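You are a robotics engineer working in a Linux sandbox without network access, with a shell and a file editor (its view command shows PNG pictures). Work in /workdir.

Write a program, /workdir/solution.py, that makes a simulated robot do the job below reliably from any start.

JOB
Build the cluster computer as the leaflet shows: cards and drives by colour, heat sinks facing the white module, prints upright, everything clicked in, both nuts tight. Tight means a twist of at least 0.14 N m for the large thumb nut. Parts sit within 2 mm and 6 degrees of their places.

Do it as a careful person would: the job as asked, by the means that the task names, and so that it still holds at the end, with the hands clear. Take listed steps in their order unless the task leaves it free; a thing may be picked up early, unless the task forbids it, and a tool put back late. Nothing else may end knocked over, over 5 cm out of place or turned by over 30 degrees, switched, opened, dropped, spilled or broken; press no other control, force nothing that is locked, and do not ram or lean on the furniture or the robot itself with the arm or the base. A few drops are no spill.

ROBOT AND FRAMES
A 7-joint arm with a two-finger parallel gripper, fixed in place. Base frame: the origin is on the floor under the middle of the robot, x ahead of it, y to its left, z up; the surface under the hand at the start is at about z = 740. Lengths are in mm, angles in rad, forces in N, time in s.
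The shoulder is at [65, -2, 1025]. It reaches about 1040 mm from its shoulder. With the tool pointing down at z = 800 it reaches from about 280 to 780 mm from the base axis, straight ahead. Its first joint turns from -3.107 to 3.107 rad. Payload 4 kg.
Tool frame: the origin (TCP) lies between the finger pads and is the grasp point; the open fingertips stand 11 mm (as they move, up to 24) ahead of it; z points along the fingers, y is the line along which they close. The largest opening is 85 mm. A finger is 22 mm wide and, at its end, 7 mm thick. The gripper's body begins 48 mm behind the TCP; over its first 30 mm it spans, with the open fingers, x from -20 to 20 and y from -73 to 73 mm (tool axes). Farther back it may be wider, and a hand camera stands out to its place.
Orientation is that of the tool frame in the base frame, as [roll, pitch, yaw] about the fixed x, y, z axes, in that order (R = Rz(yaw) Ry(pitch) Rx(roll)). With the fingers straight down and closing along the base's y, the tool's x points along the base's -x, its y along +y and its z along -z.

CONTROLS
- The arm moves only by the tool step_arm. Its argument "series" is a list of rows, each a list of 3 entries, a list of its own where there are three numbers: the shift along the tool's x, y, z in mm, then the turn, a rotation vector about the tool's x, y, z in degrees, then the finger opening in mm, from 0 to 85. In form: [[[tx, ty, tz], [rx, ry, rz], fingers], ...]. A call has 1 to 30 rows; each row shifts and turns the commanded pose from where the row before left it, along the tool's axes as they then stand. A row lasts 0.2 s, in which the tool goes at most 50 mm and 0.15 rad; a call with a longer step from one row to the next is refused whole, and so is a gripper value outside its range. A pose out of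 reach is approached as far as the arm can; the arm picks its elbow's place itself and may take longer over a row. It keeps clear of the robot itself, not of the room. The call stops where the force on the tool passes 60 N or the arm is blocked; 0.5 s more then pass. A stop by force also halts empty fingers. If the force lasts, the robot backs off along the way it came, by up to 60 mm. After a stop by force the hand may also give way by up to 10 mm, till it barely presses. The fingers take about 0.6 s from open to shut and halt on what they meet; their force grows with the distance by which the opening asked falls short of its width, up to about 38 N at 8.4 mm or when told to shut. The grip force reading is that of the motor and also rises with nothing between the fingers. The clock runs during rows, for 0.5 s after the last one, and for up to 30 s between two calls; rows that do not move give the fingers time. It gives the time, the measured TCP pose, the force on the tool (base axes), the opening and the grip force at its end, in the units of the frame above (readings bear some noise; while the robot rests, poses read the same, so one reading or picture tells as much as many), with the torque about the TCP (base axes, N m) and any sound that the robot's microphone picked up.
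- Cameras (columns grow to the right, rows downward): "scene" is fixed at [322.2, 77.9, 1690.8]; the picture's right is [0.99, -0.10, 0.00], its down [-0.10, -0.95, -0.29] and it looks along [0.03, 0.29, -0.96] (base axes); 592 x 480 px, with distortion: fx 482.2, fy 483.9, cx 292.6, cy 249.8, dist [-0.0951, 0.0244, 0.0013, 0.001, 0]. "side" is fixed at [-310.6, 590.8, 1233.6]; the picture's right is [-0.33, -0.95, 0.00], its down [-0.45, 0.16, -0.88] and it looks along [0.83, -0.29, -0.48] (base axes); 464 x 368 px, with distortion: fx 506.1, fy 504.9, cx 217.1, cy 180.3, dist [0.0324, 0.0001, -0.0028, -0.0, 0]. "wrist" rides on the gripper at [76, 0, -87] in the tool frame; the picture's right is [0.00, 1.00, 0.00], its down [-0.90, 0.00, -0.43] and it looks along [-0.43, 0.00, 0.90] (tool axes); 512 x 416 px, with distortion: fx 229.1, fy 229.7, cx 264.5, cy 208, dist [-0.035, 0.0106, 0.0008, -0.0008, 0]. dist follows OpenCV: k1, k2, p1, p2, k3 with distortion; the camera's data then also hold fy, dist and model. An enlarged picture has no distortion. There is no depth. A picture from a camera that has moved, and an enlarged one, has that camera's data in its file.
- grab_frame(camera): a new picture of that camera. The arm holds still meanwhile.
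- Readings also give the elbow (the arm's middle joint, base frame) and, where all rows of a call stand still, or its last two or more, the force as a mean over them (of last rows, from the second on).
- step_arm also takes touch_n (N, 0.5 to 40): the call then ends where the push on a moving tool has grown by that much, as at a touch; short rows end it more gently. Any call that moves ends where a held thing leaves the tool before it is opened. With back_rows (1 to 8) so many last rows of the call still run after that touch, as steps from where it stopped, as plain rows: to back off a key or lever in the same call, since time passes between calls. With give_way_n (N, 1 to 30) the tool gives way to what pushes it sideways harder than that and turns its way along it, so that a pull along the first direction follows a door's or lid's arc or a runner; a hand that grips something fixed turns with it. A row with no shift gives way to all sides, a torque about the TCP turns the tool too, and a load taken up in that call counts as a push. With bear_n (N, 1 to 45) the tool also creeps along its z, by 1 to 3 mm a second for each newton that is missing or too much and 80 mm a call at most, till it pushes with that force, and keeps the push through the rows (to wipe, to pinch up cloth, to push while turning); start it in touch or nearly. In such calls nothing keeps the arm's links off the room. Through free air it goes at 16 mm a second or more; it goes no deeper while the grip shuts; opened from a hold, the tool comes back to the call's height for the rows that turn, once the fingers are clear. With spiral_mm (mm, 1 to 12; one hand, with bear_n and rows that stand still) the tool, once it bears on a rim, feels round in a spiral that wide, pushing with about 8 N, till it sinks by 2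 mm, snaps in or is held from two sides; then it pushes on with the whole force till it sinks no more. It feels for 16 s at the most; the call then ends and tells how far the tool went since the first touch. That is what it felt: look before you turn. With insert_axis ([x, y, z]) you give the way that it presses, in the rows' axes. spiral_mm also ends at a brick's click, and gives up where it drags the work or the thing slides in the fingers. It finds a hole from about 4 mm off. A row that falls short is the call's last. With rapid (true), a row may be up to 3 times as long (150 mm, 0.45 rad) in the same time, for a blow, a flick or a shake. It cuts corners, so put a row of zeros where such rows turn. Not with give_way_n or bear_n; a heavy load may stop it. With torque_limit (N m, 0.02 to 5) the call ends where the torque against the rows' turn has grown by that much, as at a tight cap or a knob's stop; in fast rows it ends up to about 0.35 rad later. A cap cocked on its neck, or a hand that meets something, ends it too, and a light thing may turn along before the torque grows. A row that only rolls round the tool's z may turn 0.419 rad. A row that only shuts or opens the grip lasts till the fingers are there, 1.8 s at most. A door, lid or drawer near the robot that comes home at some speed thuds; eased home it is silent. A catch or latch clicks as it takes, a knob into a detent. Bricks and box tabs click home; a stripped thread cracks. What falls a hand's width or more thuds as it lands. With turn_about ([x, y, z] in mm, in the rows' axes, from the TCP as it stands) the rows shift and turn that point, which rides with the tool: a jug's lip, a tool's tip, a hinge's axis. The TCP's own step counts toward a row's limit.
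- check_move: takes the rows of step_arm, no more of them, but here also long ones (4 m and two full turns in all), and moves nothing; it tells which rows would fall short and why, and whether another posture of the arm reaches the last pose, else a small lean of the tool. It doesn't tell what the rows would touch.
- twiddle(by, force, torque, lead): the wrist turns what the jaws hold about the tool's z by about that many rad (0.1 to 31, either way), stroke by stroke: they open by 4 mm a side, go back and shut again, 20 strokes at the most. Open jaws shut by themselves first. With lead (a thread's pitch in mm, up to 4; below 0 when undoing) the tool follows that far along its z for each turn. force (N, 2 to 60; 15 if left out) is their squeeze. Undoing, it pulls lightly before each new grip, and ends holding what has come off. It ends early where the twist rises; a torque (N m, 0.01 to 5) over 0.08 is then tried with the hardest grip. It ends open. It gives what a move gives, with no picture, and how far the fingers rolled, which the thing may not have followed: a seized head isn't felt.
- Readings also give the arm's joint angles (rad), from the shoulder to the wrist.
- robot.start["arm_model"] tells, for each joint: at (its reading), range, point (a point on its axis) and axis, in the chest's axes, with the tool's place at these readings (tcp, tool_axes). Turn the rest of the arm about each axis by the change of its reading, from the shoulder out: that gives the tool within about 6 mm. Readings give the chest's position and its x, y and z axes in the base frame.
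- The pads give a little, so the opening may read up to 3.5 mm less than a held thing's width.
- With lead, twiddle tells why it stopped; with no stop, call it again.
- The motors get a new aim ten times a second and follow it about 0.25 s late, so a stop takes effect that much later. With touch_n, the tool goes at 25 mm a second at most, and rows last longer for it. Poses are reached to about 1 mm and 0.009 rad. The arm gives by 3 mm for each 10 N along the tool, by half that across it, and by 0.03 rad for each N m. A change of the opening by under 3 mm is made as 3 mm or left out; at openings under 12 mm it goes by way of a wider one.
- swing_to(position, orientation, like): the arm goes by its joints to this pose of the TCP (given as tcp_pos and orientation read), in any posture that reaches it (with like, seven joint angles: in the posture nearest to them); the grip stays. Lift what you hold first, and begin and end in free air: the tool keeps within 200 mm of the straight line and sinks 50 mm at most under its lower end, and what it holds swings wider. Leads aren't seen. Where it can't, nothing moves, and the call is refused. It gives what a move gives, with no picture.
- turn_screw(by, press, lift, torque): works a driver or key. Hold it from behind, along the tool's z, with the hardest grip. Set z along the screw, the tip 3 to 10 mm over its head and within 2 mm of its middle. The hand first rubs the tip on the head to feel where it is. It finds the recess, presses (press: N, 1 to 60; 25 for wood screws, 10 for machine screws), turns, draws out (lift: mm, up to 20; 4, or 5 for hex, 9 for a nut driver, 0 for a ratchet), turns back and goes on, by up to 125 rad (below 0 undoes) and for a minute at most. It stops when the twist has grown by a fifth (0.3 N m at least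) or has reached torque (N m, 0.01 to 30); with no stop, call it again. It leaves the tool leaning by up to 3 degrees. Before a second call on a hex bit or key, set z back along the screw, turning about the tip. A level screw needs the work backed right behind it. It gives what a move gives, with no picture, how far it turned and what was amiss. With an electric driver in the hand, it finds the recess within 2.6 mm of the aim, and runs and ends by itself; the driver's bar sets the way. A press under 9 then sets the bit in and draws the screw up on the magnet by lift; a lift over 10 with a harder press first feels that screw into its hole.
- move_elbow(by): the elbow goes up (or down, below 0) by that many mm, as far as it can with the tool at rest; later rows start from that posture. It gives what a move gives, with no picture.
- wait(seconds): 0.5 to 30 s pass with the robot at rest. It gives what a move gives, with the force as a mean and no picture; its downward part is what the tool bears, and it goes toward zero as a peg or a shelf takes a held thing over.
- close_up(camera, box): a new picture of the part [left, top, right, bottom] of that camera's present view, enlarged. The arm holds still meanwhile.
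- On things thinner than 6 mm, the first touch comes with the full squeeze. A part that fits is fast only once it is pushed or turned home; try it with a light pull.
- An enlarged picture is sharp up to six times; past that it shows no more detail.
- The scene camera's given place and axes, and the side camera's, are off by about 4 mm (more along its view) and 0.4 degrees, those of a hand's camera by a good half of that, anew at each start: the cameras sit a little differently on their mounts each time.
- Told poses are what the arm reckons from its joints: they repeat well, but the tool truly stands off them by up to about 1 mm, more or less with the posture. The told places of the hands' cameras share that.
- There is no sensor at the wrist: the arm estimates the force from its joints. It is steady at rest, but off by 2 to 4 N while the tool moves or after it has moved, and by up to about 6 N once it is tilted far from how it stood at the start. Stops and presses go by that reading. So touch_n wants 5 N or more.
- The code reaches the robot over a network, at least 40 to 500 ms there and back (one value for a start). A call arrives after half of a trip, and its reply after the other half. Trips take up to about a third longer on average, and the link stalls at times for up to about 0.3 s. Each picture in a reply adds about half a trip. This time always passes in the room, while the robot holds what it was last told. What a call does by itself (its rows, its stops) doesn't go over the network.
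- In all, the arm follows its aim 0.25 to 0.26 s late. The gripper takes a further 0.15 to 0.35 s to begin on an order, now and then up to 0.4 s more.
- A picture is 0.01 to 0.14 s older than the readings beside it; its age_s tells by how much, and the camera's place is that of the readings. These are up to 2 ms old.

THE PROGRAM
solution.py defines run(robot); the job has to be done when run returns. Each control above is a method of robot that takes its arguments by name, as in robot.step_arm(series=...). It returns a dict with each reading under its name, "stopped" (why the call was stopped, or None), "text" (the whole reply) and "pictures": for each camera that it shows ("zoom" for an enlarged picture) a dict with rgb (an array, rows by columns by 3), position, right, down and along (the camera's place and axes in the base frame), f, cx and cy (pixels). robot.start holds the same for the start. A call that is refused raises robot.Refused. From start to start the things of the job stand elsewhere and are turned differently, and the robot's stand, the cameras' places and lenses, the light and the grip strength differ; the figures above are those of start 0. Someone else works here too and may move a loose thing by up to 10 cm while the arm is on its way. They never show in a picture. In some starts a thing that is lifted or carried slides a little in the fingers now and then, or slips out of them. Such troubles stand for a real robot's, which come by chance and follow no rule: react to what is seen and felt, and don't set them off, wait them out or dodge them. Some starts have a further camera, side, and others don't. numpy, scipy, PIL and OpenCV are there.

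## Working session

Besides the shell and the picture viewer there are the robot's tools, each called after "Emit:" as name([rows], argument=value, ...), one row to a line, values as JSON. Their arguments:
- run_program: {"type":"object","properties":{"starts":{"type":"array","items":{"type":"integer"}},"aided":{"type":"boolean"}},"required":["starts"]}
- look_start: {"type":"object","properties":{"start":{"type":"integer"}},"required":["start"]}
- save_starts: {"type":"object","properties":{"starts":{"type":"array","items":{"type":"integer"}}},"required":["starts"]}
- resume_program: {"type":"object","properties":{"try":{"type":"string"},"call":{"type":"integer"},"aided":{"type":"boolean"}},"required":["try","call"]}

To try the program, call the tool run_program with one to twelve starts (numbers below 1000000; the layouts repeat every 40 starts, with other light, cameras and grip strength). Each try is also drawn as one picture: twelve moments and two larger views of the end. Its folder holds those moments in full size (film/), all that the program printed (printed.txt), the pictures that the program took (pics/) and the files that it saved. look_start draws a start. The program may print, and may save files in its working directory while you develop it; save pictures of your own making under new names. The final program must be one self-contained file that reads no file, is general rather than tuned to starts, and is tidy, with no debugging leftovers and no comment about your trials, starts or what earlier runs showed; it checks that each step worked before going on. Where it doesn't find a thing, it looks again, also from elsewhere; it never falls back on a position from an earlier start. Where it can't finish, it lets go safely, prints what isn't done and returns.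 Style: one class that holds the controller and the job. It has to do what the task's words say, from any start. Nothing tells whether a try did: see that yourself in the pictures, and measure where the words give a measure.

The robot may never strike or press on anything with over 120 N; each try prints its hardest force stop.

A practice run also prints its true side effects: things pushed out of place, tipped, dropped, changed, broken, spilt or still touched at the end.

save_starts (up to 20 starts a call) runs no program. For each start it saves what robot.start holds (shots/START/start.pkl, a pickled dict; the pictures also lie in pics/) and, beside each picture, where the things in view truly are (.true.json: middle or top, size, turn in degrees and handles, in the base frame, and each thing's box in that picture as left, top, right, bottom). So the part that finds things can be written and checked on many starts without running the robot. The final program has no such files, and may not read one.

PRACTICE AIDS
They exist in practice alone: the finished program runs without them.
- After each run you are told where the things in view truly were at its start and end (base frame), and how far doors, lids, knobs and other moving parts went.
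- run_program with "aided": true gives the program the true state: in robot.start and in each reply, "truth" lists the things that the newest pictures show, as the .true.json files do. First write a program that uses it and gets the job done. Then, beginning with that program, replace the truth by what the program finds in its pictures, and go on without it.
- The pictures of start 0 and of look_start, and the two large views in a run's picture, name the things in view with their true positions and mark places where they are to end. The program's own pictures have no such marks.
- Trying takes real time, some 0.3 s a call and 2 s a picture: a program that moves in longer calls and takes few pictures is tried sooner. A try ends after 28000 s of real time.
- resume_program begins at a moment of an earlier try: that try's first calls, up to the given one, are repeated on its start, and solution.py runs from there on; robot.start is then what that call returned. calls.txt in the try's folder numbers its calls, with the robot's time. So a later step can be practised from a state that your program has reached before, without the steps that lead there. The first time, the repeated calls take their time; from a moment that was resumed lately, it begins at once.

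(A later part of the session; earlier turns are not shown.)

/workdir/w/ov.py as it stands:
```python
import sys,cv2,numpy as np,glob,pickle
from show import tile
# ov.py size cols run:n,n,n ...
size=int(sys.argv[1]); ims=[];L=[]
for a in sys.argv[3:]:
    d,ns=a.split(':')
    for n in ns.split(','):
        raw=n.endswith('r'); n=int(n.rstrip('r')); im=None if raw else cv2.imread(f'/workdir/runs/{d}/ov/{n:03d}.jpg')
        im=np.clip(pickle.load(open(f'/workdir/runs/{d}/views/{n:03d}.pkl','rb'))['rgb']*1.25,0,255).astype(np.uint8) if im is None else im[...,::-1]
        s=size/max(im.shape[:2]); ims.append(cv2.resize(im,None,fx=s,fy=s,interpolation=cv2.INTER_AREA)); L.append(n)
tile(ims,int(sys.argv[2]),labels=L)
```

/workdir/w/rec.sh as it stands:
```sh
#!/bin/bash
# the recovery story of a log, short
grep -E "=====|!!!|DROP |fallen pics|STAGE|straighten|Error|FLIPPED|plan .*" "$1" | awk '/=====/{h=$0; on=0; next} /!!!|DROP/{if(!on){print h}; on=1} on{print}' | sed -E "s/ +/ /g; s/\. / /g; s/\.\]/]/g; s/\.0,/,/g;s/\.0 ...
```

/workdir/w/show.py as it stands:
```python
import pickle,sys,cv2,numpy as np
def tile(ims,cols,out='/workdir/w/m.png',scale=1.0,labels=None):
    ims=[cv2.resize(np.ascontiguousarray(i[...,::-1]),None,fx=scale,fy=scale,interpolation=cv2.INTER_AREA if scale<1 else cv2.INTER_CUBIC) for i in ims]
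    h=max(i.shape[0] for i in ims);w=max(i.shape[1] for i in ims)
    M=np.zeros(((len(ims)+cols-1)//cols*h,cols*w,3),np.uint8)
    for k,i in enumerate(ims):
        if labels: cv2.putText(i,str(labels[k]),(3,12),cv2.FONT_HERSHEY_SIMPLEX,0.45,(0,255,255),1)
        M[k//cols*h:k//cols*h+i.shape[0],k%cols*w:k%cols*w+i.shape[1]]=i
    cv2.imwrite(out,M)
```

```bash
cd /workdir; for s in 2001 2004 2006 2012 2016 2023; do echo "--- $s"; w/rec.sh runs/031_start$s/log.txt 150 | awk '/===== 1[34]/{on=1} on' | grep -v "too high" | head -9; done
```

```text
--- 2001
===== 13 nut
DROP nut row 1
!!! #208 nut: DROPPED
  212-219 0.73 (0.68/0.96) [596 308 746] up [-0 0 1] TRUE []
  221-225 0.87 (0.81/0.98) [596 308 746] up [-0 0 1] TRUE []
 plan 20 [ 0 0 26.53] cost 0.00 [ 0.52 617.87 766.47 0 0 1.65] along [ 0 -0 -1] 
===== 14 nut
DROP nut row 4
!!! #270 nut: DROPPED
--- 2004
===== 13 nut
DROP nut row 3
!!! #263 nut: DROPPED
  267-274 0.81 (0.75/0.94) [457 491 746] up [0 0 1] TRUE []
  276-280 0.86 (0.79/0.94) [457 491 746] up [ 0 0 -1] TRUE []
!!! #298 nut: the hand has no room to take it
  302-309 0.81 (0.75/0.89) [457 491 746] up [0 0 1] TRUE []
  311-315 0.85 (0.79/0.94) [457 490 746] up [-0 0 -1] TRUE []
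!!! #315 nut: the hand has no room to take it
--- 2006
===== 13 nut
DROP nut row 1
!!! #198 nut: DROPPED
  202-209 0.77 (0.71/0.95) [360 444 746] up [ 0 -0 1] TRUE []
  211-215 0.88 (0.81/0.98) [360 444 746] up [ 0 -0 -1] TRUE []
!!! #233 nut: the hand has no room to take it
  237-244 0.77 (0.71/0.93) [360 444 746] up [ 0 -0 1] TRUE []
  246-250 0.87 (0.80/0.98) [360 444 746] up [ 0 -0 -1] TRUE []
!!! #250 nut: the hand has no room to take it
--- 2012
===== 13 nut
DROP nut row 5
!!! #217 nut: DROPPED
  221-228 0.83 (0.77/0.97) [489 496 746] up [ 0 -0 1] TRUE []
  230-234 0.89 (0.82/0.97) [489 496 746] up [ 0 0 -1] TRUE []
!!! #252 nut: the hand has no room to take it
  256-263 0.80 (0.74/0.97) [489 496 746] up [ 0 -0 1] TRUE []
  265-269 0.88 (0.82/0.97) [489 496 746] up [ 0 0 -1] TRUE []
!!! #269 nut: the hand has no room to take it
--- 2016
===== 13 nut
!!! #235 nut: it is not where it was seen
 plan 20 [ 0 0 26.53] cost 0.00 [ 0.81 560.37 767.39 0 -0 -0.28] along [ 0 -0 -1] 
DROP nut row 3
!!! #251 nut: DROPPED
  255-262 0.83 (0.77/0.98) [442 487 746] up [-0 0 1] TRUE []
  264-268 0.89 (0.83/0.97) [442 487 746] up [ 0 0 -1] TRUE []
!!! #286 nut: the hand has no room to take it
  290-297 0.82 (0.76/0.97) [442 487 746] up [-0 -0 1] TRUE []
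--- 2023
===== 13 nut
DROP nut row 3
!!! #200 nut: DROPPED
  204-211 0.80 (0.74/0.97) [323 601 746] up [0 0 1] TRUE []
  213-217 0.77 (0.72/0.97) [323 601 746] up [-0 -0 -1] TRUE []
!!! #235 nut: the hand has no room to take it
  239-246 0.80 (0.74/0.97) [323 601 746] up [-0 0 1] TRUE []
  248-252 0.80 (0.74/0.98) [323 601 746] up [ 0 -0 -1] TRUE []
!!! #252 nut: the hand has no room to take it
```

```bash
cd /workdir/w && python ov.py 300 5 031_start2004:276r,278r,280r 031_start2006:211r,213r 031_start2012:230r,232r 031_start2023:213r,215r,217r 031_start2001:221r,223r,225r 031_start2016:264r,266r; cd ..; for s in 2001 2003 2004 2006 2008 2011 2012 2016 2023 2028 2033 2036; do echo "--- $s"; w/rec.sh runs/031_start$s/log.txt 250 | awk '/===== 1[34]/{on=1} on' | grep -v "too high" | grep -E "^  [0-9]|plan|DROPPED" | awk '/DROPPED/{c=0; print; next} c<4 || /plan/{c++; print}' | sed -E 's/ TRUE.*//; s/\[ ?-?[0-9.]+ [0-9.]+ [0-9.]+ [-0-9. ]+\] along/along/' | cut -c1-130; done
```

```text
--- 2001
!!! #208 nut: DROPPED
  212-219 0.73 (0.68/0.96) [596 308 746] up [-0 0 1]
  221-225 0.87 (0.81/0.98) [596 308 746] up [-0 0 1]
 plan 20 [ 0 0 26.53] cost 0.00 along [ 0 -0 -1] 
!!! #270 nut: DROPPED
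  276-283 0.64 (0.64/0.95) [482 308 754] up [ 0.25 -0.08 0.97]
  285-289 0.81 (0.81/0.91) [483 309 756] up [ 0.03 -0.01 -1 ]
  311-318 0.68 (0.68/0.96) [482 309 752] up [ 0.09 -0.06 0.99]
  320-324 0.80 (0.80/0.91) [483 309 756] up [ 0.03 0 -1 ]
--- 2003
!!! #257 nut: DROPPED
  263-270 0.73 (0.73/0.92) [467 559 745] up [0.17 0.06 0.98]
  272-276 0.83 (0.77/0.98) [465 559 746] up [0 0 1]
 plan 20 [ 0 0 26.53] cost 0.00 along [ 0 -0 -1] 
!!! #323 nut: DROPPED
  327-334 0.77 (0.77/0.93) [546 507 744] up [0.07 0.07 1 ]
  336-340 0.75 (0.69/0.97) [546 507 746] up [-0 0 -1]
 plan 20 [ 14.87 -0 -11.87] cost 0.50 along [-0.71 0 0.71] STAGE [429 228 750] up [ 1 -0 0] lean 45
  373-377 0.79 (0.74/0.99) [426 225 750] up [ 1 -0 -0]
 plan 20 [15.15 0 23.83] cost 3.00 along [-0.87 -0 -0.5 ] 
--- 2004
!!! #263 nut: DROPPED
  267-274 0.81 (0.75/0.94) [457 491 746] up [0 0 1]
  276-280 0.86 (0.79/0.94) [457 491 746] up [ 0 0 -1]
  302-309 0.81 (0.75/0.89) [457 491 746] up [0 0 1]
  311-315 0.85 (0.79/0.94) [457 490 746] up [-0 0 -1]
--- 2006
!!! #198 nut: DROPPED
  202-209 0.77 (0.71/0.95) [360 444 746] up [ 0 -0 1]
  211-215 0.88 (0.81/0.98) [360 444 746] up [ 0 -0 -1]
  237-244 0.77 (0.71/0.93) [360 444 746] up [ 0 -0 1]
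  246-250 0.87 (0.80/0.98) [360 444 746] up [ 0 -0 -1]
!!! #331 nut: DROPPED
  335-342 0.81 (0.75/0.92) [418 520 746] up [-0 0 1]
  344-348 0.87 (0.81/0.96) [418 520 746] up [ 0 -0 -1]
  370-377 0.80 (0.74/0.92) [418 520 746] up [0 0 1]
  379-383 0.88 (0.81/0.94) [418 520 746] up [ 0 0 -1]
 plan 20 [ 14.87 -0 -11.87] cost 0.50 along [-0.71 0 0.71] STAGE [457 444 750] up [1 0 0] lean 45
 plan 20 [12.02 0 26.31] cost 2.00 along [-0.5 -0 -0.87] 
--- 2008
!!! #232 nut: DROPPED
  236-243 0.76 (0.76/0.94) [486 430 747] up [0.12 0.01 0.99]
  245-249 0.83 (0.77/0.97) [485 430 746] up [0 0 1]
 plan 20 [ 0 0 26.53] cost 0.00 along [ 0 -0 -1] 
--- 2011
!!! #241 nut: DROPPED
  245-252 0.78 (0.78/0.93) [371 535 746] up [ 0.13 -0.06 0.99]
  254-258 0.89 (0.83/0.97) [371 535 746] up [-0 -0 1]
 plan 20 [ 0 0 26.53] cost 0.00 along [ 0 -0 -1] 
!!! #305 nut: DROPPED
  309-316 0.76 (0.70/0.98) [424 405 750] up [ 1 -0 0]
  318-322 0.90 (0.83/0.99) [424 406 750] up [ 1 -0 0]
 plan 20 [17.93 -0 5 ] cost 0.30 along [-0.87 0 0.5 ] STAGE [504 419 750] up [ 1 0 -0] lean 30
  354-358 0.89 (0.83/0.98) [504 420 750] up [ 1 0 -0]
 plan 20 [12.02 0 26.31] cost 2.00 along [-0.5 -0 -0.87] 
--- 2012
!!! #217 nut: DROPPED
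  221-228 0.83 (0.77/0.97) [489 496 746] up [ 0 -0 1]
  230-234 0.89 (0.82/0.97) [489 496 746] up [ 0 0 -1]
  256-263 0.80 (0.74/0.97) [489 496 746] up [ 0 -0 1]
  265-269 0.88 (0.82/0.97) [489 496 746] up [ 0 0 -1]
--- 2016
 plan 20 [ 0 0 26.53] cost 0.00 along [ 0 -0 -1] 
!!! #251 nut: DROPPED
  255-262 0.83 (0.77/0.98) [442 487 746] up [-0 0 1]
  264-268 0.89 (0.83/0.97) [442 487 746] up [ 0 0 -1]
  290-297 0.82 (0.76/0.97) [442 487 746] up [-0 -0 1]
  299-303 0.89 (0.82/0.97) [442 487 746] up [-0 0 -1]
 plan 20 [ 14.87 -0 -11.87] cost 0.50 along [-0.71 0 0.71] STAGE [ 89 427 749] up [ 1 0 -0] lean 45
 plan 20 [15.15 0 23.83] cost 3.00 along [-0.87 -0 -0.5 ] 
 plan 20 [12.02 0 26.31] cost 2.00 along [-0.5 -0 -0.87] 
--- 2023
!!! #200 nut: DROPPED
  204-211 0.80 (0.74/0.97) [323 601 746] up [0 0 1]
  213-217 0.77 (0.72/0.97) [323 601 746] up [-0 -0 -1]
  239-246 0.80 (0.74/0.97) [323 601 746] up [-0 0 1]
  248-252 0.80 (0.74/0.98) [323 601 746] up [ 0 -0 -1]
--- 2028
!!! #209 nut: DROPPED
  213-220 0.83 (0.77/0.94) [391 542 746] up [0 0 1]
  222-226 0.87 (0.81/0.94) [391 542 746] up [-0 0 -1]
 plan 20 [ 14.87 -0 -11.87] cost 0.50 along [-0.71 0 0.71] STAGE [479 412 750] up [ 1 -0 0] lean 45
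  259-263 0.89 (0.82/0.99) [479 412 750] up [ 1 -0 0]
 plan 20 [12.02 0 26.31] cost 2.00 along [-0.5 -0 -0.87] 
!!! #327 nut: DROPPED
  331-338 0.78 (0.78/0.87) [380 520 746] up [0.2 0.12 0.97]
  340-344 0.88 (0.81/0.97) [378 520 746] up [-0 0 1]
 plan 20 [ 0 0 26.53] cost 0.00 along [ 0 -0 -1] 
--- 2033
!!! #273 nut: DROPPED
  277-284 0.78 (0.72/0.99) [364 540 750] up [ 1 -0 -0]
  286-290 0.87 (0.80/0.99) [363 540 750] up [ 1 0 -0]
 plan 12 [21.7 7 6 ] cost 2.00 along [-1 -0 0] STAGE [253 377 749] up [1 0 0] lean 0
  322-326 0.88 (0.82/0.98) [253 378 750] up [ 1 -0 -0]
 plan 20 [12.02 0 26.31] cost 2.00 along [-0.5 -0 -0.87] 
 plan 20 [ 0 0 26.53] cost 0.00 along [ 0 -0 -1] 
--- 2036
!!! #265 nut: DROPPED
  269-276 0.78 (0.72/0.93) [634 62 746] up [-0 0 1]
  278-282 0.87 (0.80/0.98) [634 63 746] up [0 0 1]
 plan 20 [ 0 0 26.53] cost 0.00 along [ 0 -0 -1] 
!!! #344 nut: DROPPED
  348-355 0.64 (0.59/0.96) [544 25 750] up [ 1 0 -0]
  357-361 0.89 (0.82/0.99) [544 24 750] up [ 1 -0 -0]
 plan 12 [17.7 5.5 6 ] cost 1.30 along [-1 -0 0] STAGE [618 -13 750] up [ 1 -0 -0] lean 0
  394-398 0.84 (0.78/0.99) [618 -14 750] up [ 1 -0 0]
 plan 20 [15.15 -0 23.83] cost 3.00 along [-0.87 0 -0.5 ] 
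```

View /workdir/w/m.png

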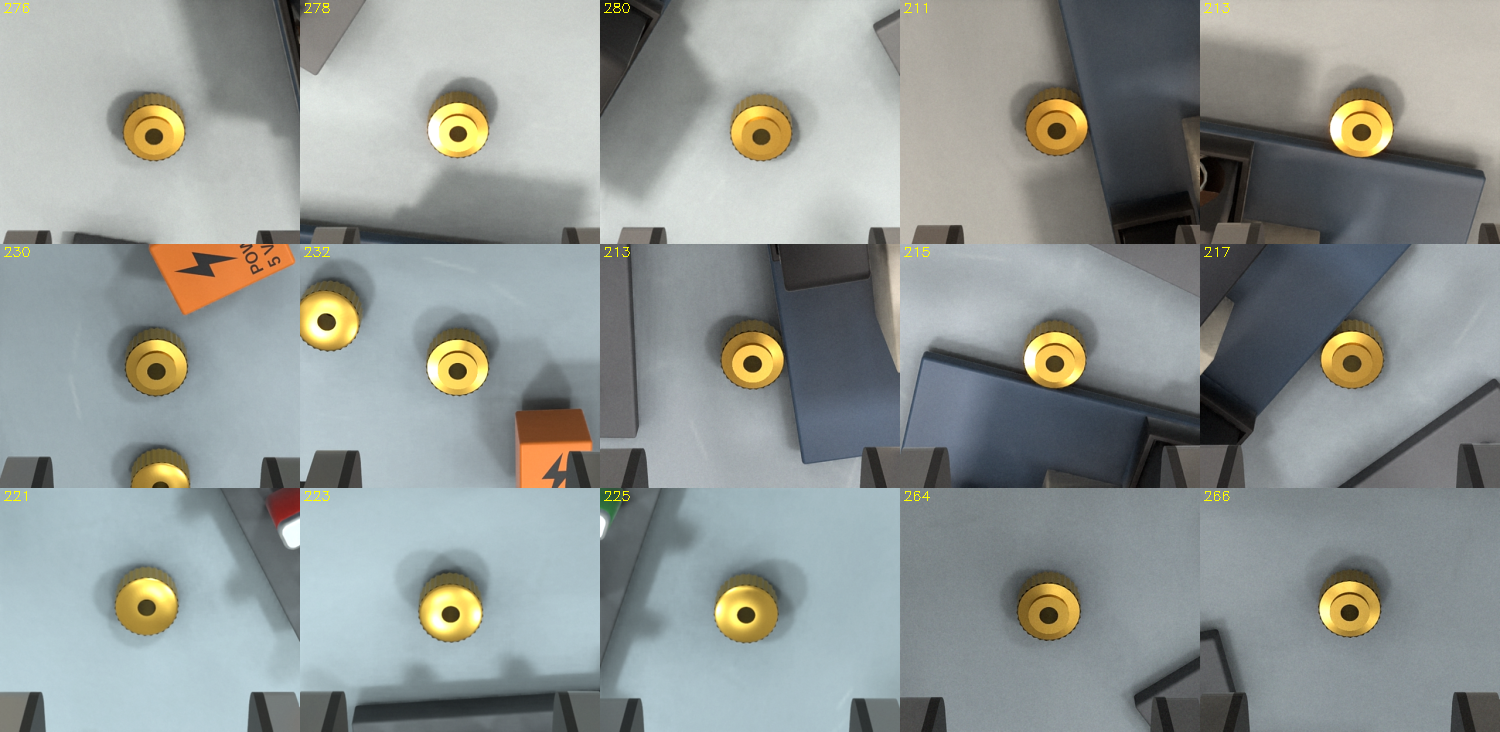

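```bash
cd /workdir && awk '/plan 20 \[15.15/{on=1} on' runs/031_start2003/log.txt | cut -c1-190 | head -64; echo; grep -B12 -A3 "fingers met" runs/031_start2016/log.txt | cut -c1-200; echo; grep -B8 -A3 "not where it was" runs/031_start2016/log.txt | cut -c1-200
```

```text
    plan 20 [15.15  0.   23.83] cost 3.00 gap 30 [  0.94 452.77 765.2   -0.5    0.17  -1.9 ] 24.2s along [-0.87 -0.   -0.5 ] 
  #379 move [415.9 239.2 820.2 -54.9  30. ] miss [ 0.74  0.61  0.57 -0.36  0.02 -0.02]  F [-0.2, 0.2, -0.4] gap 29.7 t=910.7 
    confirm pic380 step [-0.05 -0.41 -0.39  2.19  0.01  0.  ] sup 0.80 match 1.00 n 76 at [429.5 219.2 750.  -46.8  90. ]
  #381 move [415.1 238.1 765.1 -52.7  30. ] miss [ 0.87 -1.18 -1.68  0.18 -0.09  0.04] {'touch_n': 8.0} F [-0.1, 1.0, 4.5] gap 30.0 t=914.1 
    confirm pic382 step [-0.03  0.43  0.04  0.11 -0.   -0.  ] sup 0.82 match 1.00 n 75 at [429.8 219.5 750.  -30.3  90. ]
  #383 move [415.3 238.4 765.1 -52.6  30. ] miss [ 0.92 -0.88 -1.56  0.08 -0.08  0.07] {'touch_n': 8.0} F [-0.1, 0.6, 9.4] gap 30.0 t=915.6 
  #384 move [416.1 238.9 766.9 -52.7  29.9] miss [-0.12  0.63 -0.76 -0.26  0.29  0.05]  F [-2.6, 0.5, 11.0] gap 18.5 t=917.4 
  #385 move [415.3 238.9 782.5 -52.8  30.2] miss [-2.33  0.62  4.31  0.02 -0.17 -0.05]  F [0.4, 1.2, -0.4] gap 18.5 t=918.5 
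  #386 move [448.7 411.1 901.7 -98.3  60.1] miss [-1.26  0.22 -0.54 -0.21 -0.13 -0.24]  F [2.8, -0.7, 2.0] gap 18.5 t=923.5 
    feel pic387 sup 0.79 wide 0.80 n 66 in hand [ 0.5  -0.11 -1.97 -0.    0.08  0.02] 
    fit[sight] pic387 step [-1.29 -0.49  0.46  0.04 -0.07  0.02] sup 0.66 n 329 at [380.3 484.9 740.4 -38.3   0.1]
    sight miss [ 1.07  0.09 50.39  0.11  0.23  0.21]
  #388 move [448.4 412.4 877.6 -98.3  59.8] miss [ 0.39 -0.41 -0.44  0.17 -0.14  0.08]  F [3.0, 0.7, 1.5] gap 18.5 t=925.1 
  #389 move [448.4 412.3 866.2 -98.4  60. ] miss [-0.33  0.48  0.33 -0.05  0.11 -0.03] {'touch_n': 8.0} F [2.7, -0.6, 2.1] gap 18.5 t=926.3 
    feel pic390 sup 0.82 wide 0.82 n 69 in hand [ 0.51 -0.06 -1.84  0.   -0.05  0.  ] 
    fit[sight] pic390 step [-0.99 -0.43  0.61 -0.01  0.02 -0.02] sup 0.77 n 83 at [380.1 485.4 740.7 -38.4   0. ]
    sight miss [ 0.05 -0.37 13.41  0.1  -0.29 -0.17]
  #391 says stopped in row 4: touch
  #391 move [447.9 412.9 842.7 -98.3  59.8] miss [-17.85   0.23  -9.92  -0.13  -0.5   -0.01] {'touch_n': 8.0} F [3.3, 0.0, 1.6] gap 18.5 t=928.3 STOP
    feel pic392 sup 0.82 wide 0.81 n 69 in hand [ 0.53 -0.08 -1.83  0.01 -0.07 -0.  ] 
    fit[sight] pic392 step [-0.83 -0.41  0.63 -0.01  0.02 -0.01] sup 0.76 n 79 at [380.  485.8 740.7 -38.4   0. ]
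    sight miss [-0.04 -0.47 10.61  0.09  0.1  -0.02]
  #393 says the tool went since the first touch: [-0.2, -3.7, -5.5] | stopped in row 5: it sank and bears again, or is held from two sides; the commanded pose is now the measured one
  #393 move [447.7 413.2 862.8 -98.2  60.2] miss [ 6.58 -0.62 -0.4   0.02 -0.6  -0.06] {'bear_n': 10, 'spiral_mm': 3.0} F [3.7, 2.0, 0.8] gap 18.5 t=933.1 STOP
    feel pic394 sup 0.82 wide 0.82 n 65 in hand [ 0.55 -0.07 -1.8   0.01 -0.04 -0.02] 
    fit[sight] pic394 step [-0.43 -0.36  0.51  0.   -0.    0.  ] sup 0.68 n 50 at [379.8 485.8 740.5 -38.3   0. ]
    sight miss [ 3.68  0.68  5.35  0.2   0.63 -0.09]
  #395 move [448.  409.2 857.3 -98.1  60.7] miss [-0.03  0.29  0.18 -0.1  -0.13  0.02]  F [3.2, 1.3, 0.4] gap 25.5 t=935.1 
  #396 move [447.6 409.4 902.2 -98.1  60.8] miss [-0.09 -0.22 -0.04  0.06 -0.   -0.  ]  F [2.7, 0.8, 1.7] gap 25.5 t=936.4 
    fit[height_in_seat] pic397 step [-0.12 -0.27  0.41  0.09 -0.21  0.01] sup 0.81 n 83 at [450.3 426.4 833.6 -98.4   0.5]
    height in seat 6.3 clicked False
    fit[height_in_seat] pic398 step [-0.11 -0.25  0.44  0.07 -0.2   0.01] sup 0.81 n 83 at [450.3 426.4 833.6 -98.4   0.5]
    height in seat 6.3 clicked True
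!!! #398 nut: it stands too high
== saved c398 at call 398 t=936.4 real 2119 cpu 317 joints [0.724, 0.735, 0.48, 2.117, -1.918, 1.204, -0.487]
  #399 move [447.6 409.5 902.2 -98.   60.7] miss [-0.02 -0.14  0.02 -0.15 -0.11  0.02]  F [2.7, 0.7, 1.6] gap 25.5 t=938.2 
  #400 move [447.6 409.5 947.2 -98.1  60.8] miss [-0.09  0.16  0.37  0.11  0.11 -0.  ]  F [3.5, -0.3, 2.5] gap 25.5 t=939.6 
    fit[height_in_seat] pic401 step [ 0.36 -0.05 -1.58  0.13  0.13 -0.  ] sup 0.80 n 77 at [450.8 429.5 832.1 -38.4   0.2]
    height in seat 4.7 clicked True
    fit[height_in_seat] pic402 step [ 0.29 -0.1  -1.58  0.15  0.11 -0.  ] sup 0.80 n 76 at [450.7 429.5 832.1 -38.4   0.2]
    height in seat 4.7 clicked True
!!! #402 nut: it stands too high
== saved c402 at call 402 t=939.6 real 2125 cpu 317 joints [0.752, 0.621, 0.513, 2.096, -1.829, 1.154, -0.618]
  #403 move [447.2 409.7 947.3 -98.   60.7] miss [ 0.08  0.15  0.01 -0.09 -0.13  0.03]  F [3.2, -0.4, 2.5] gap 25.5 t=941.4 
  #404 move [446.9 409.7 992.2 -98.1  60.8] miss [ 0.35 -1.06  0.    0.06  0.06 -0.  ]  F [2.6, 0.3, 1.5] gap 25.5 t=942.7 
    fit[height_in_seat] pic405 step [ 0.32  0.04 -0.85  0.07  0.12 -0.  ] sup 0.81 n 62 at [450.8 429.6 831.2 -38.4   0.1]
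    height in seat 3.9 clicked True
    fit[height_in_seat] pic406 step [ 0.29  0.02 -0.83  0.07  0.11 -0.  ] sup 0.81 n 61 at [450.8 429.6 831.2 -38.4   0.1]
    height in seat 3.9 clicked True
!!! #406 nut: it stands too high
== saved c406 at call 406 t=942.7 real 2131 cpu 317 joints [0.768, 0.511, 0.524, 2.059, -1.73, 1.103, -0.757]
  #407 move [447.9 409.5 991.7 -98.   60.7] miss [-0.14 -0.06 -0.21 -0.14 -0.13  0.02]  F [2.7, 0.3, 1.3] gap 25.5 t=944.6 
  #408 move [ 447.8  409.4 1036.9  -98.1   60.8] miss [-0.14  0.62  0.03  0.    0.06 -0.  ]  F [3.4, 0.3, 1.9] gap 25.5 t=945.9 
    fit[height_in_seat] pic409 step [0. 0. 0. 0. 0. 0.] sup 0.00 n 0 at [450.6 429.8 831.2 -38.3   0. ]
!!! #409 nut: it did not stay in its seat
== saved c409 at call 409 t=945.9 real 2135 cpu 317 joints [0.785, 0.412, 0.532, 2.007, -1.62, 1.061, -0.915]
  #410 move [ 447.4  409.9 1037.   -98.    60.6] miss [ 0.18 -0.06 -0.25 -0.14 -0.09  0.06]  F [3.5, 0.2, 1.7] gap 25.5 t=947.3 
  #411 move [ 447.3  409.6 1082.   -98.1   60.7] miss [-0.77  0.45 -0.06  0.   -0.   -0.  ]  F [2.3, 0.6, 0.3] gap 25.5 t=948.6 
  #412 move [451.1 428.6 966.3 -66.9   0. ] miss [-0.04 -0.29  0.    0.21  0.06  0.12]  F [1.1, -0.6, -0.1] gap 25.5 t=952.2 
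    fit[<genexpr>] pic413 step [-0.44 -1.76 -0.91  0.79 -0.2   0.01] sup 0.77 n 65 at [449.1 428.7 826.4 -38.3   0.8]
    fit[<genexpr>] pic413 step [ 0.29 -1.39 -2.38  0.69  0.19  0.03] sup 0.41 n 35 at [449.9 428.5 831.  -38.3   0.7]
    fit[height_in_seat] pic414 step [-0.02 -0.22  0.13  0.08 -0.02 -0.01] sup 0.80 n 69 at [449.  428.5 826.6 -38.3   0.9]
    height in seat -0.8 clicked True
    fit[height_in_seat] pic415 step [-0.04 -0.21  0.14  0.09 -0.02 -0.01] sup 0.80 n 69 at [449.  428.5 826.6 -38.3   0.9]

  #314 move [ 76.  441.2 754.3 -48.7  45.3] miss [ 8.31  0.2  -8.1  -0.    0.    0.  ] {'touch_n': 8.0} F [-1.1, -5.0, 3.6] gap 18.3 t=698.0 STOP
  #315 move [ 75.9 441.  765.9 -48.7  45.3] miss [ 0.07 -0.   -0.07 -0.   -0.    0.  ]  F [-1.1, -5.0, 3.5] gap 26.4 t=699.5 
  #316 move [ 75.9 441.  811.  -48.7  45.3] miss [-0.48  0.49  0.22 -0.13 -0.11 -0.  ]  F [-2.2, -4.4, 1.3] gap 26.4 t=700.8 
  #317 move [112.9 413.2 893.6 -28.4   0. ] miss [-0.43 -0.17  0.84 -0.15  0.17 -0.21]  F [0.0, -1.9, 1.6] gap 26.4 t=704.6 
  #319 move [ 90.3 454.2 893.6  86.2   0. ] miss [-0.23  0.86 -1.56  0.32  0.29  0.19]  F [-0.3, -2.7, 1.2] gap 26.4 t=709.0 
  #321 move [  62.4  416.6  893.6 -159.2    0. ] miss [ 0.48 -0.36 -0.16 -0.26  0.17 -0.22]  F [0.1, -2.0, 0.5] gap 26.4 t=713.2 
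    fallen pics 318-322 9s 0.89 (0.83/0.99) [ 89. 426. 750.] up [ 1. -0.  0.] | 0.71 (0.65/1.00) [ 90. 425. 750.] up [1. 0. 0.] | 0.62 (0.64/0.83) [ 88. 426. 748.] up [1.   0.   0.05] TRUE []
    plan 20 [15.15  0.   23.83] cost 3.00 gap 30 [  1.13 327.23 765.1    0.48  -0.21   1.15] 21.7s along [-0.87 -0.   -0.5 ] 
  #323 move [100.3 412.8 820.1 130.6  30. ] miss [ 0.63  0.07 -0.5  -0.1   0.04  0.02]  F [-0.6, -0.4, 1.5] gap 30.4 t=748.1 
    confirm pic324 step [-0.03 -0.25  0.04  0.62  0.    0.  ] sup 0.80 match 1.00 n 79 at [ 85.  431.  749.9 131.4  90. ]
  #325 says stopped in row 2: touch
  #325 move [100.7 413.1 765.1 131.2  30. ] miss [ 1.21  0.2  -1.49 -0.03 -0.08  0.11] {'touch_n': 8.0} F [-0.1, -1.9, 2.9] gap 30.4 t=751.6 STOP
!!! #325 nut: the fingers met something beside it
== saved c325 at call 325 t=751.6 real 1868 cpu 308 joints [0.653, 0.848, -0.661, 2.238, 0.248, -0.028, 0.962]
  #326 move [100.7 413.4 767.  131.1  29.9] miss [ 0.07  0.07  0.04 -0.13  0.    0.  ]  F [-0.3, -2.0, 2.4] gap 30.4 t=752.5 
  #327 move [100.6 413.5 812.  131.1  29.9] miss [-0.18 -0.48 -0.33  0.13  0.23  0.1 ]  F [-1.4, -0.8, 0.5] gap 30.4 t=753.7 

  #232 move [348.9 354.3 883.9 137.1   0.6] miss [-0.69 -0.2  -0.51 -0.06  0.    0.  ]  F [-1.4, -3.4, 0.5] gap 63.9 t=465.4 
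    fit[height_in_seat] pic233 step [-0.13  0.8   0.16  0.14 -0.09  0.05] sup 0.78 n 288 at [348.8 354.1 824.1 137.2   0.1]
    height in seat 0.8 clicked False
== saved 13 at call 233 t=465.4 real 1065 cpu 149 joints [0.515, 0.593, -0.553, 1.71, 0.365, 0.934, 1.185]
===== 13 nut
    plan 20 [ 0.    0.   26.53] cost 0.00 gap 30.0 [  0.87 605.37 767.72  -0.    -0.     1.75] 0.2s along [ 0. -0. -1.] 
  #234 move [450.4 462.8 822.7 150.    0. ] miss [ 0.26  0.86  1.46 -0.07  0.25  0.23]  F [0.0, -2.3, 2.0] gap 30.1 t=468.7 
    confirm pic235 step [ 0.26 -0.34 -0.01  0.   -0.   -0.  ] sup 0.17 match 0.00 n 14 at [450.3 463.3 741.2 150.    0. ]
!!! #235 nut: it is not where it was seen
== saved c235 at call 235 t=468.7 real 1070 cpu 149 joints [0.63, 0.977, -0.529, 1.157, 0.48, 1.124, 1.449]
  #236 move [450.4 464.  821.5 149.8   0. ] miss [-0.11 -0.24  0.06 -0.09  0.2   0.02]  F [0.0, -2.0, 2.4] gap 30.1 t=470.1 
  #237 move [450.3 463.7 866.5 149.8   0.2] miss [ 0.63  0.17 -0.2  -0.    0.   -0.  ]  F [-1.3, -2.2, 1.4] gap 30.1 t=471.3 
```

```bash
cd /workdir/w && python ov.py 380 4 031_start2003:390,392,394,397,401r,405r,413r,413; for s in 2006 2011 2016 2028 2033 2036; do echo $s; awk '/plan 20 \[(15.15|12.02)/{on=1} /=====/{on=0} on' ../runs/031_start$s/log.txt | grep -E "plan|sight miss|since the|height in|slipped" | head -8 | cut -c1-120; done
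```

```text
2006
    plan 20 [12.02  0.   26.31] cost 2.00 gap 30 [  0.39 664.87 762.06   0.94   0.47   2.03] 19.5s along [-0.5  -0.   -0
    sight miss [ 1.28 -0.19 32.2  -0.21 -0.32  0.2 ]
    sight miss [-0.45 -0.   13.83  0.04  0.36  0.07]
    sight miss [ 0.46  0.24  5.66 -0.01  0.4   0.04]
    height in seat 5.7 clicked False
    height in seat 5.7 clicked True
    height in seat 5.6 clicked True
    height in seat 5.6 clicked True
2011
    plan 20 [12.02  0.   26.31] cost 2.00 gap 30 [  1.19 681.15 762.13  -0.94   0.46  -2.03] 32.8s along [-0.5  -0.   -0
    sight miss [ 2.16  1.11 32.05 -0.29 -0.01 -0.35]
    sight miss [-0.89  1.02 14.14  0.33 -0.11  0.04]
    sight miss [ 0.55 -0.5  14.28  0.33 -0.09 -0.01]
    sight miss [-0.11  0.41 14.44  0.36 -0.12  0.  ]
    sight miss [ 1.05  0.25  5.67  0.29 -0.02 -0.02]
    height in seat 5.7 clicked False
    height in seat 5.7 clicked True
2016
    plan 20 [15.15  0.   23.83] cost 3.00 gap 30 [  1.13 327.23 765.1    0.48  -0.21   1.15] 21.7s along [-0.87 -0.   -0
    plan 20 [12.02  0.   26.31] cost 2.00 gap 30 [  0.76 303.11 761.93   1.05  -0.05   1.53] 27.1s along [-0.5  -0.   -0
    sight miss [ 0.56 -1.02 33.82 -0.03  0.52 -0.02]
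    sight miss [-0.17  0.39 14.86  0.12 -0.01  0.03]
    sight miss [ 0.04  0.67 11.34  0.1  -0.07  0.  ]
  #341 says the tool went since the first touch: [-2.9, 0.9, -5.6] | stopped in row 5: it sank and bears again, or is he
    sight miss [ 2.74 -0.3   5.84  0.19  0.59  0.1 ]
    height in seat 5.9 clicked False
2028
    plan 20 [12.02  0.   26.31] cost 2.00 gap 30 [  1.23 654.02 762.06  -0.94   0.46  -2.03] 33.5s along [-0.5  -0.   -0
    sight miss [ 1.09  0.37 32.31 -0.27  0.25  0.12]
    sight miss [ 0.36  0.36 13.68  0.04 -0.11  0.13]
    sight miss [ 0.19 -0.32  5.21  0.08 -0.01  0.09]
    height in seat 5.1 clicked False
    height in seat 0.3 clicked False
2033
    plan 20 [12.02  0.   26.31] cost 2.00 gap 30 [  1.7  509.86 761.91  -0.87   0.58  -2.16] 24.6s along [-0.5  -0.   -0
!!! #333 nut: it slipped out of the fingers
    plan 20 [ 0.    0.   26.53] cost 0.00 gap 30.0 [  1.07 424.1  766.43   0.    -0.     2.07] 0.1s along [ 0. -0. -1.] 
    sight miss [ 0.29 -0.67 32.5   0.21 -0.02 -0.02]
    sight miss [ 0.82 -0.33 14.23 -0.2  -0.05 -0.05]
    sight miss [-0.34 -0.31 14.79 -0.24 -0.08 -0.08]
    sight miss [ 0.2  -0.13  4.44 -0.22 -0.09 -0.09]
    height in seat 4.2 clicked False
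2036
    plan 20 [15.15 -0.   23.83] cost 3.00 gap 30 [ -0.3  455.02 765.26   0.46  -0.25  -2.07] 23.0s along [-0.87  0.   -0
    sight miss [-1.32 -0.1  33.04 -0.14 -0.06  0.09]
    sight miss [ 0.41  0.   13.83 -0.14  0.01  0.06]
    sight miss [-0.13 -0.1   5.1  -0.1   0.12  0.05]
    height in seat 4.6 clicked False
    height in seat 4.6 clicked True
    height in seat 4.7 clicked True
    height in seat 4.7 clicked True
```

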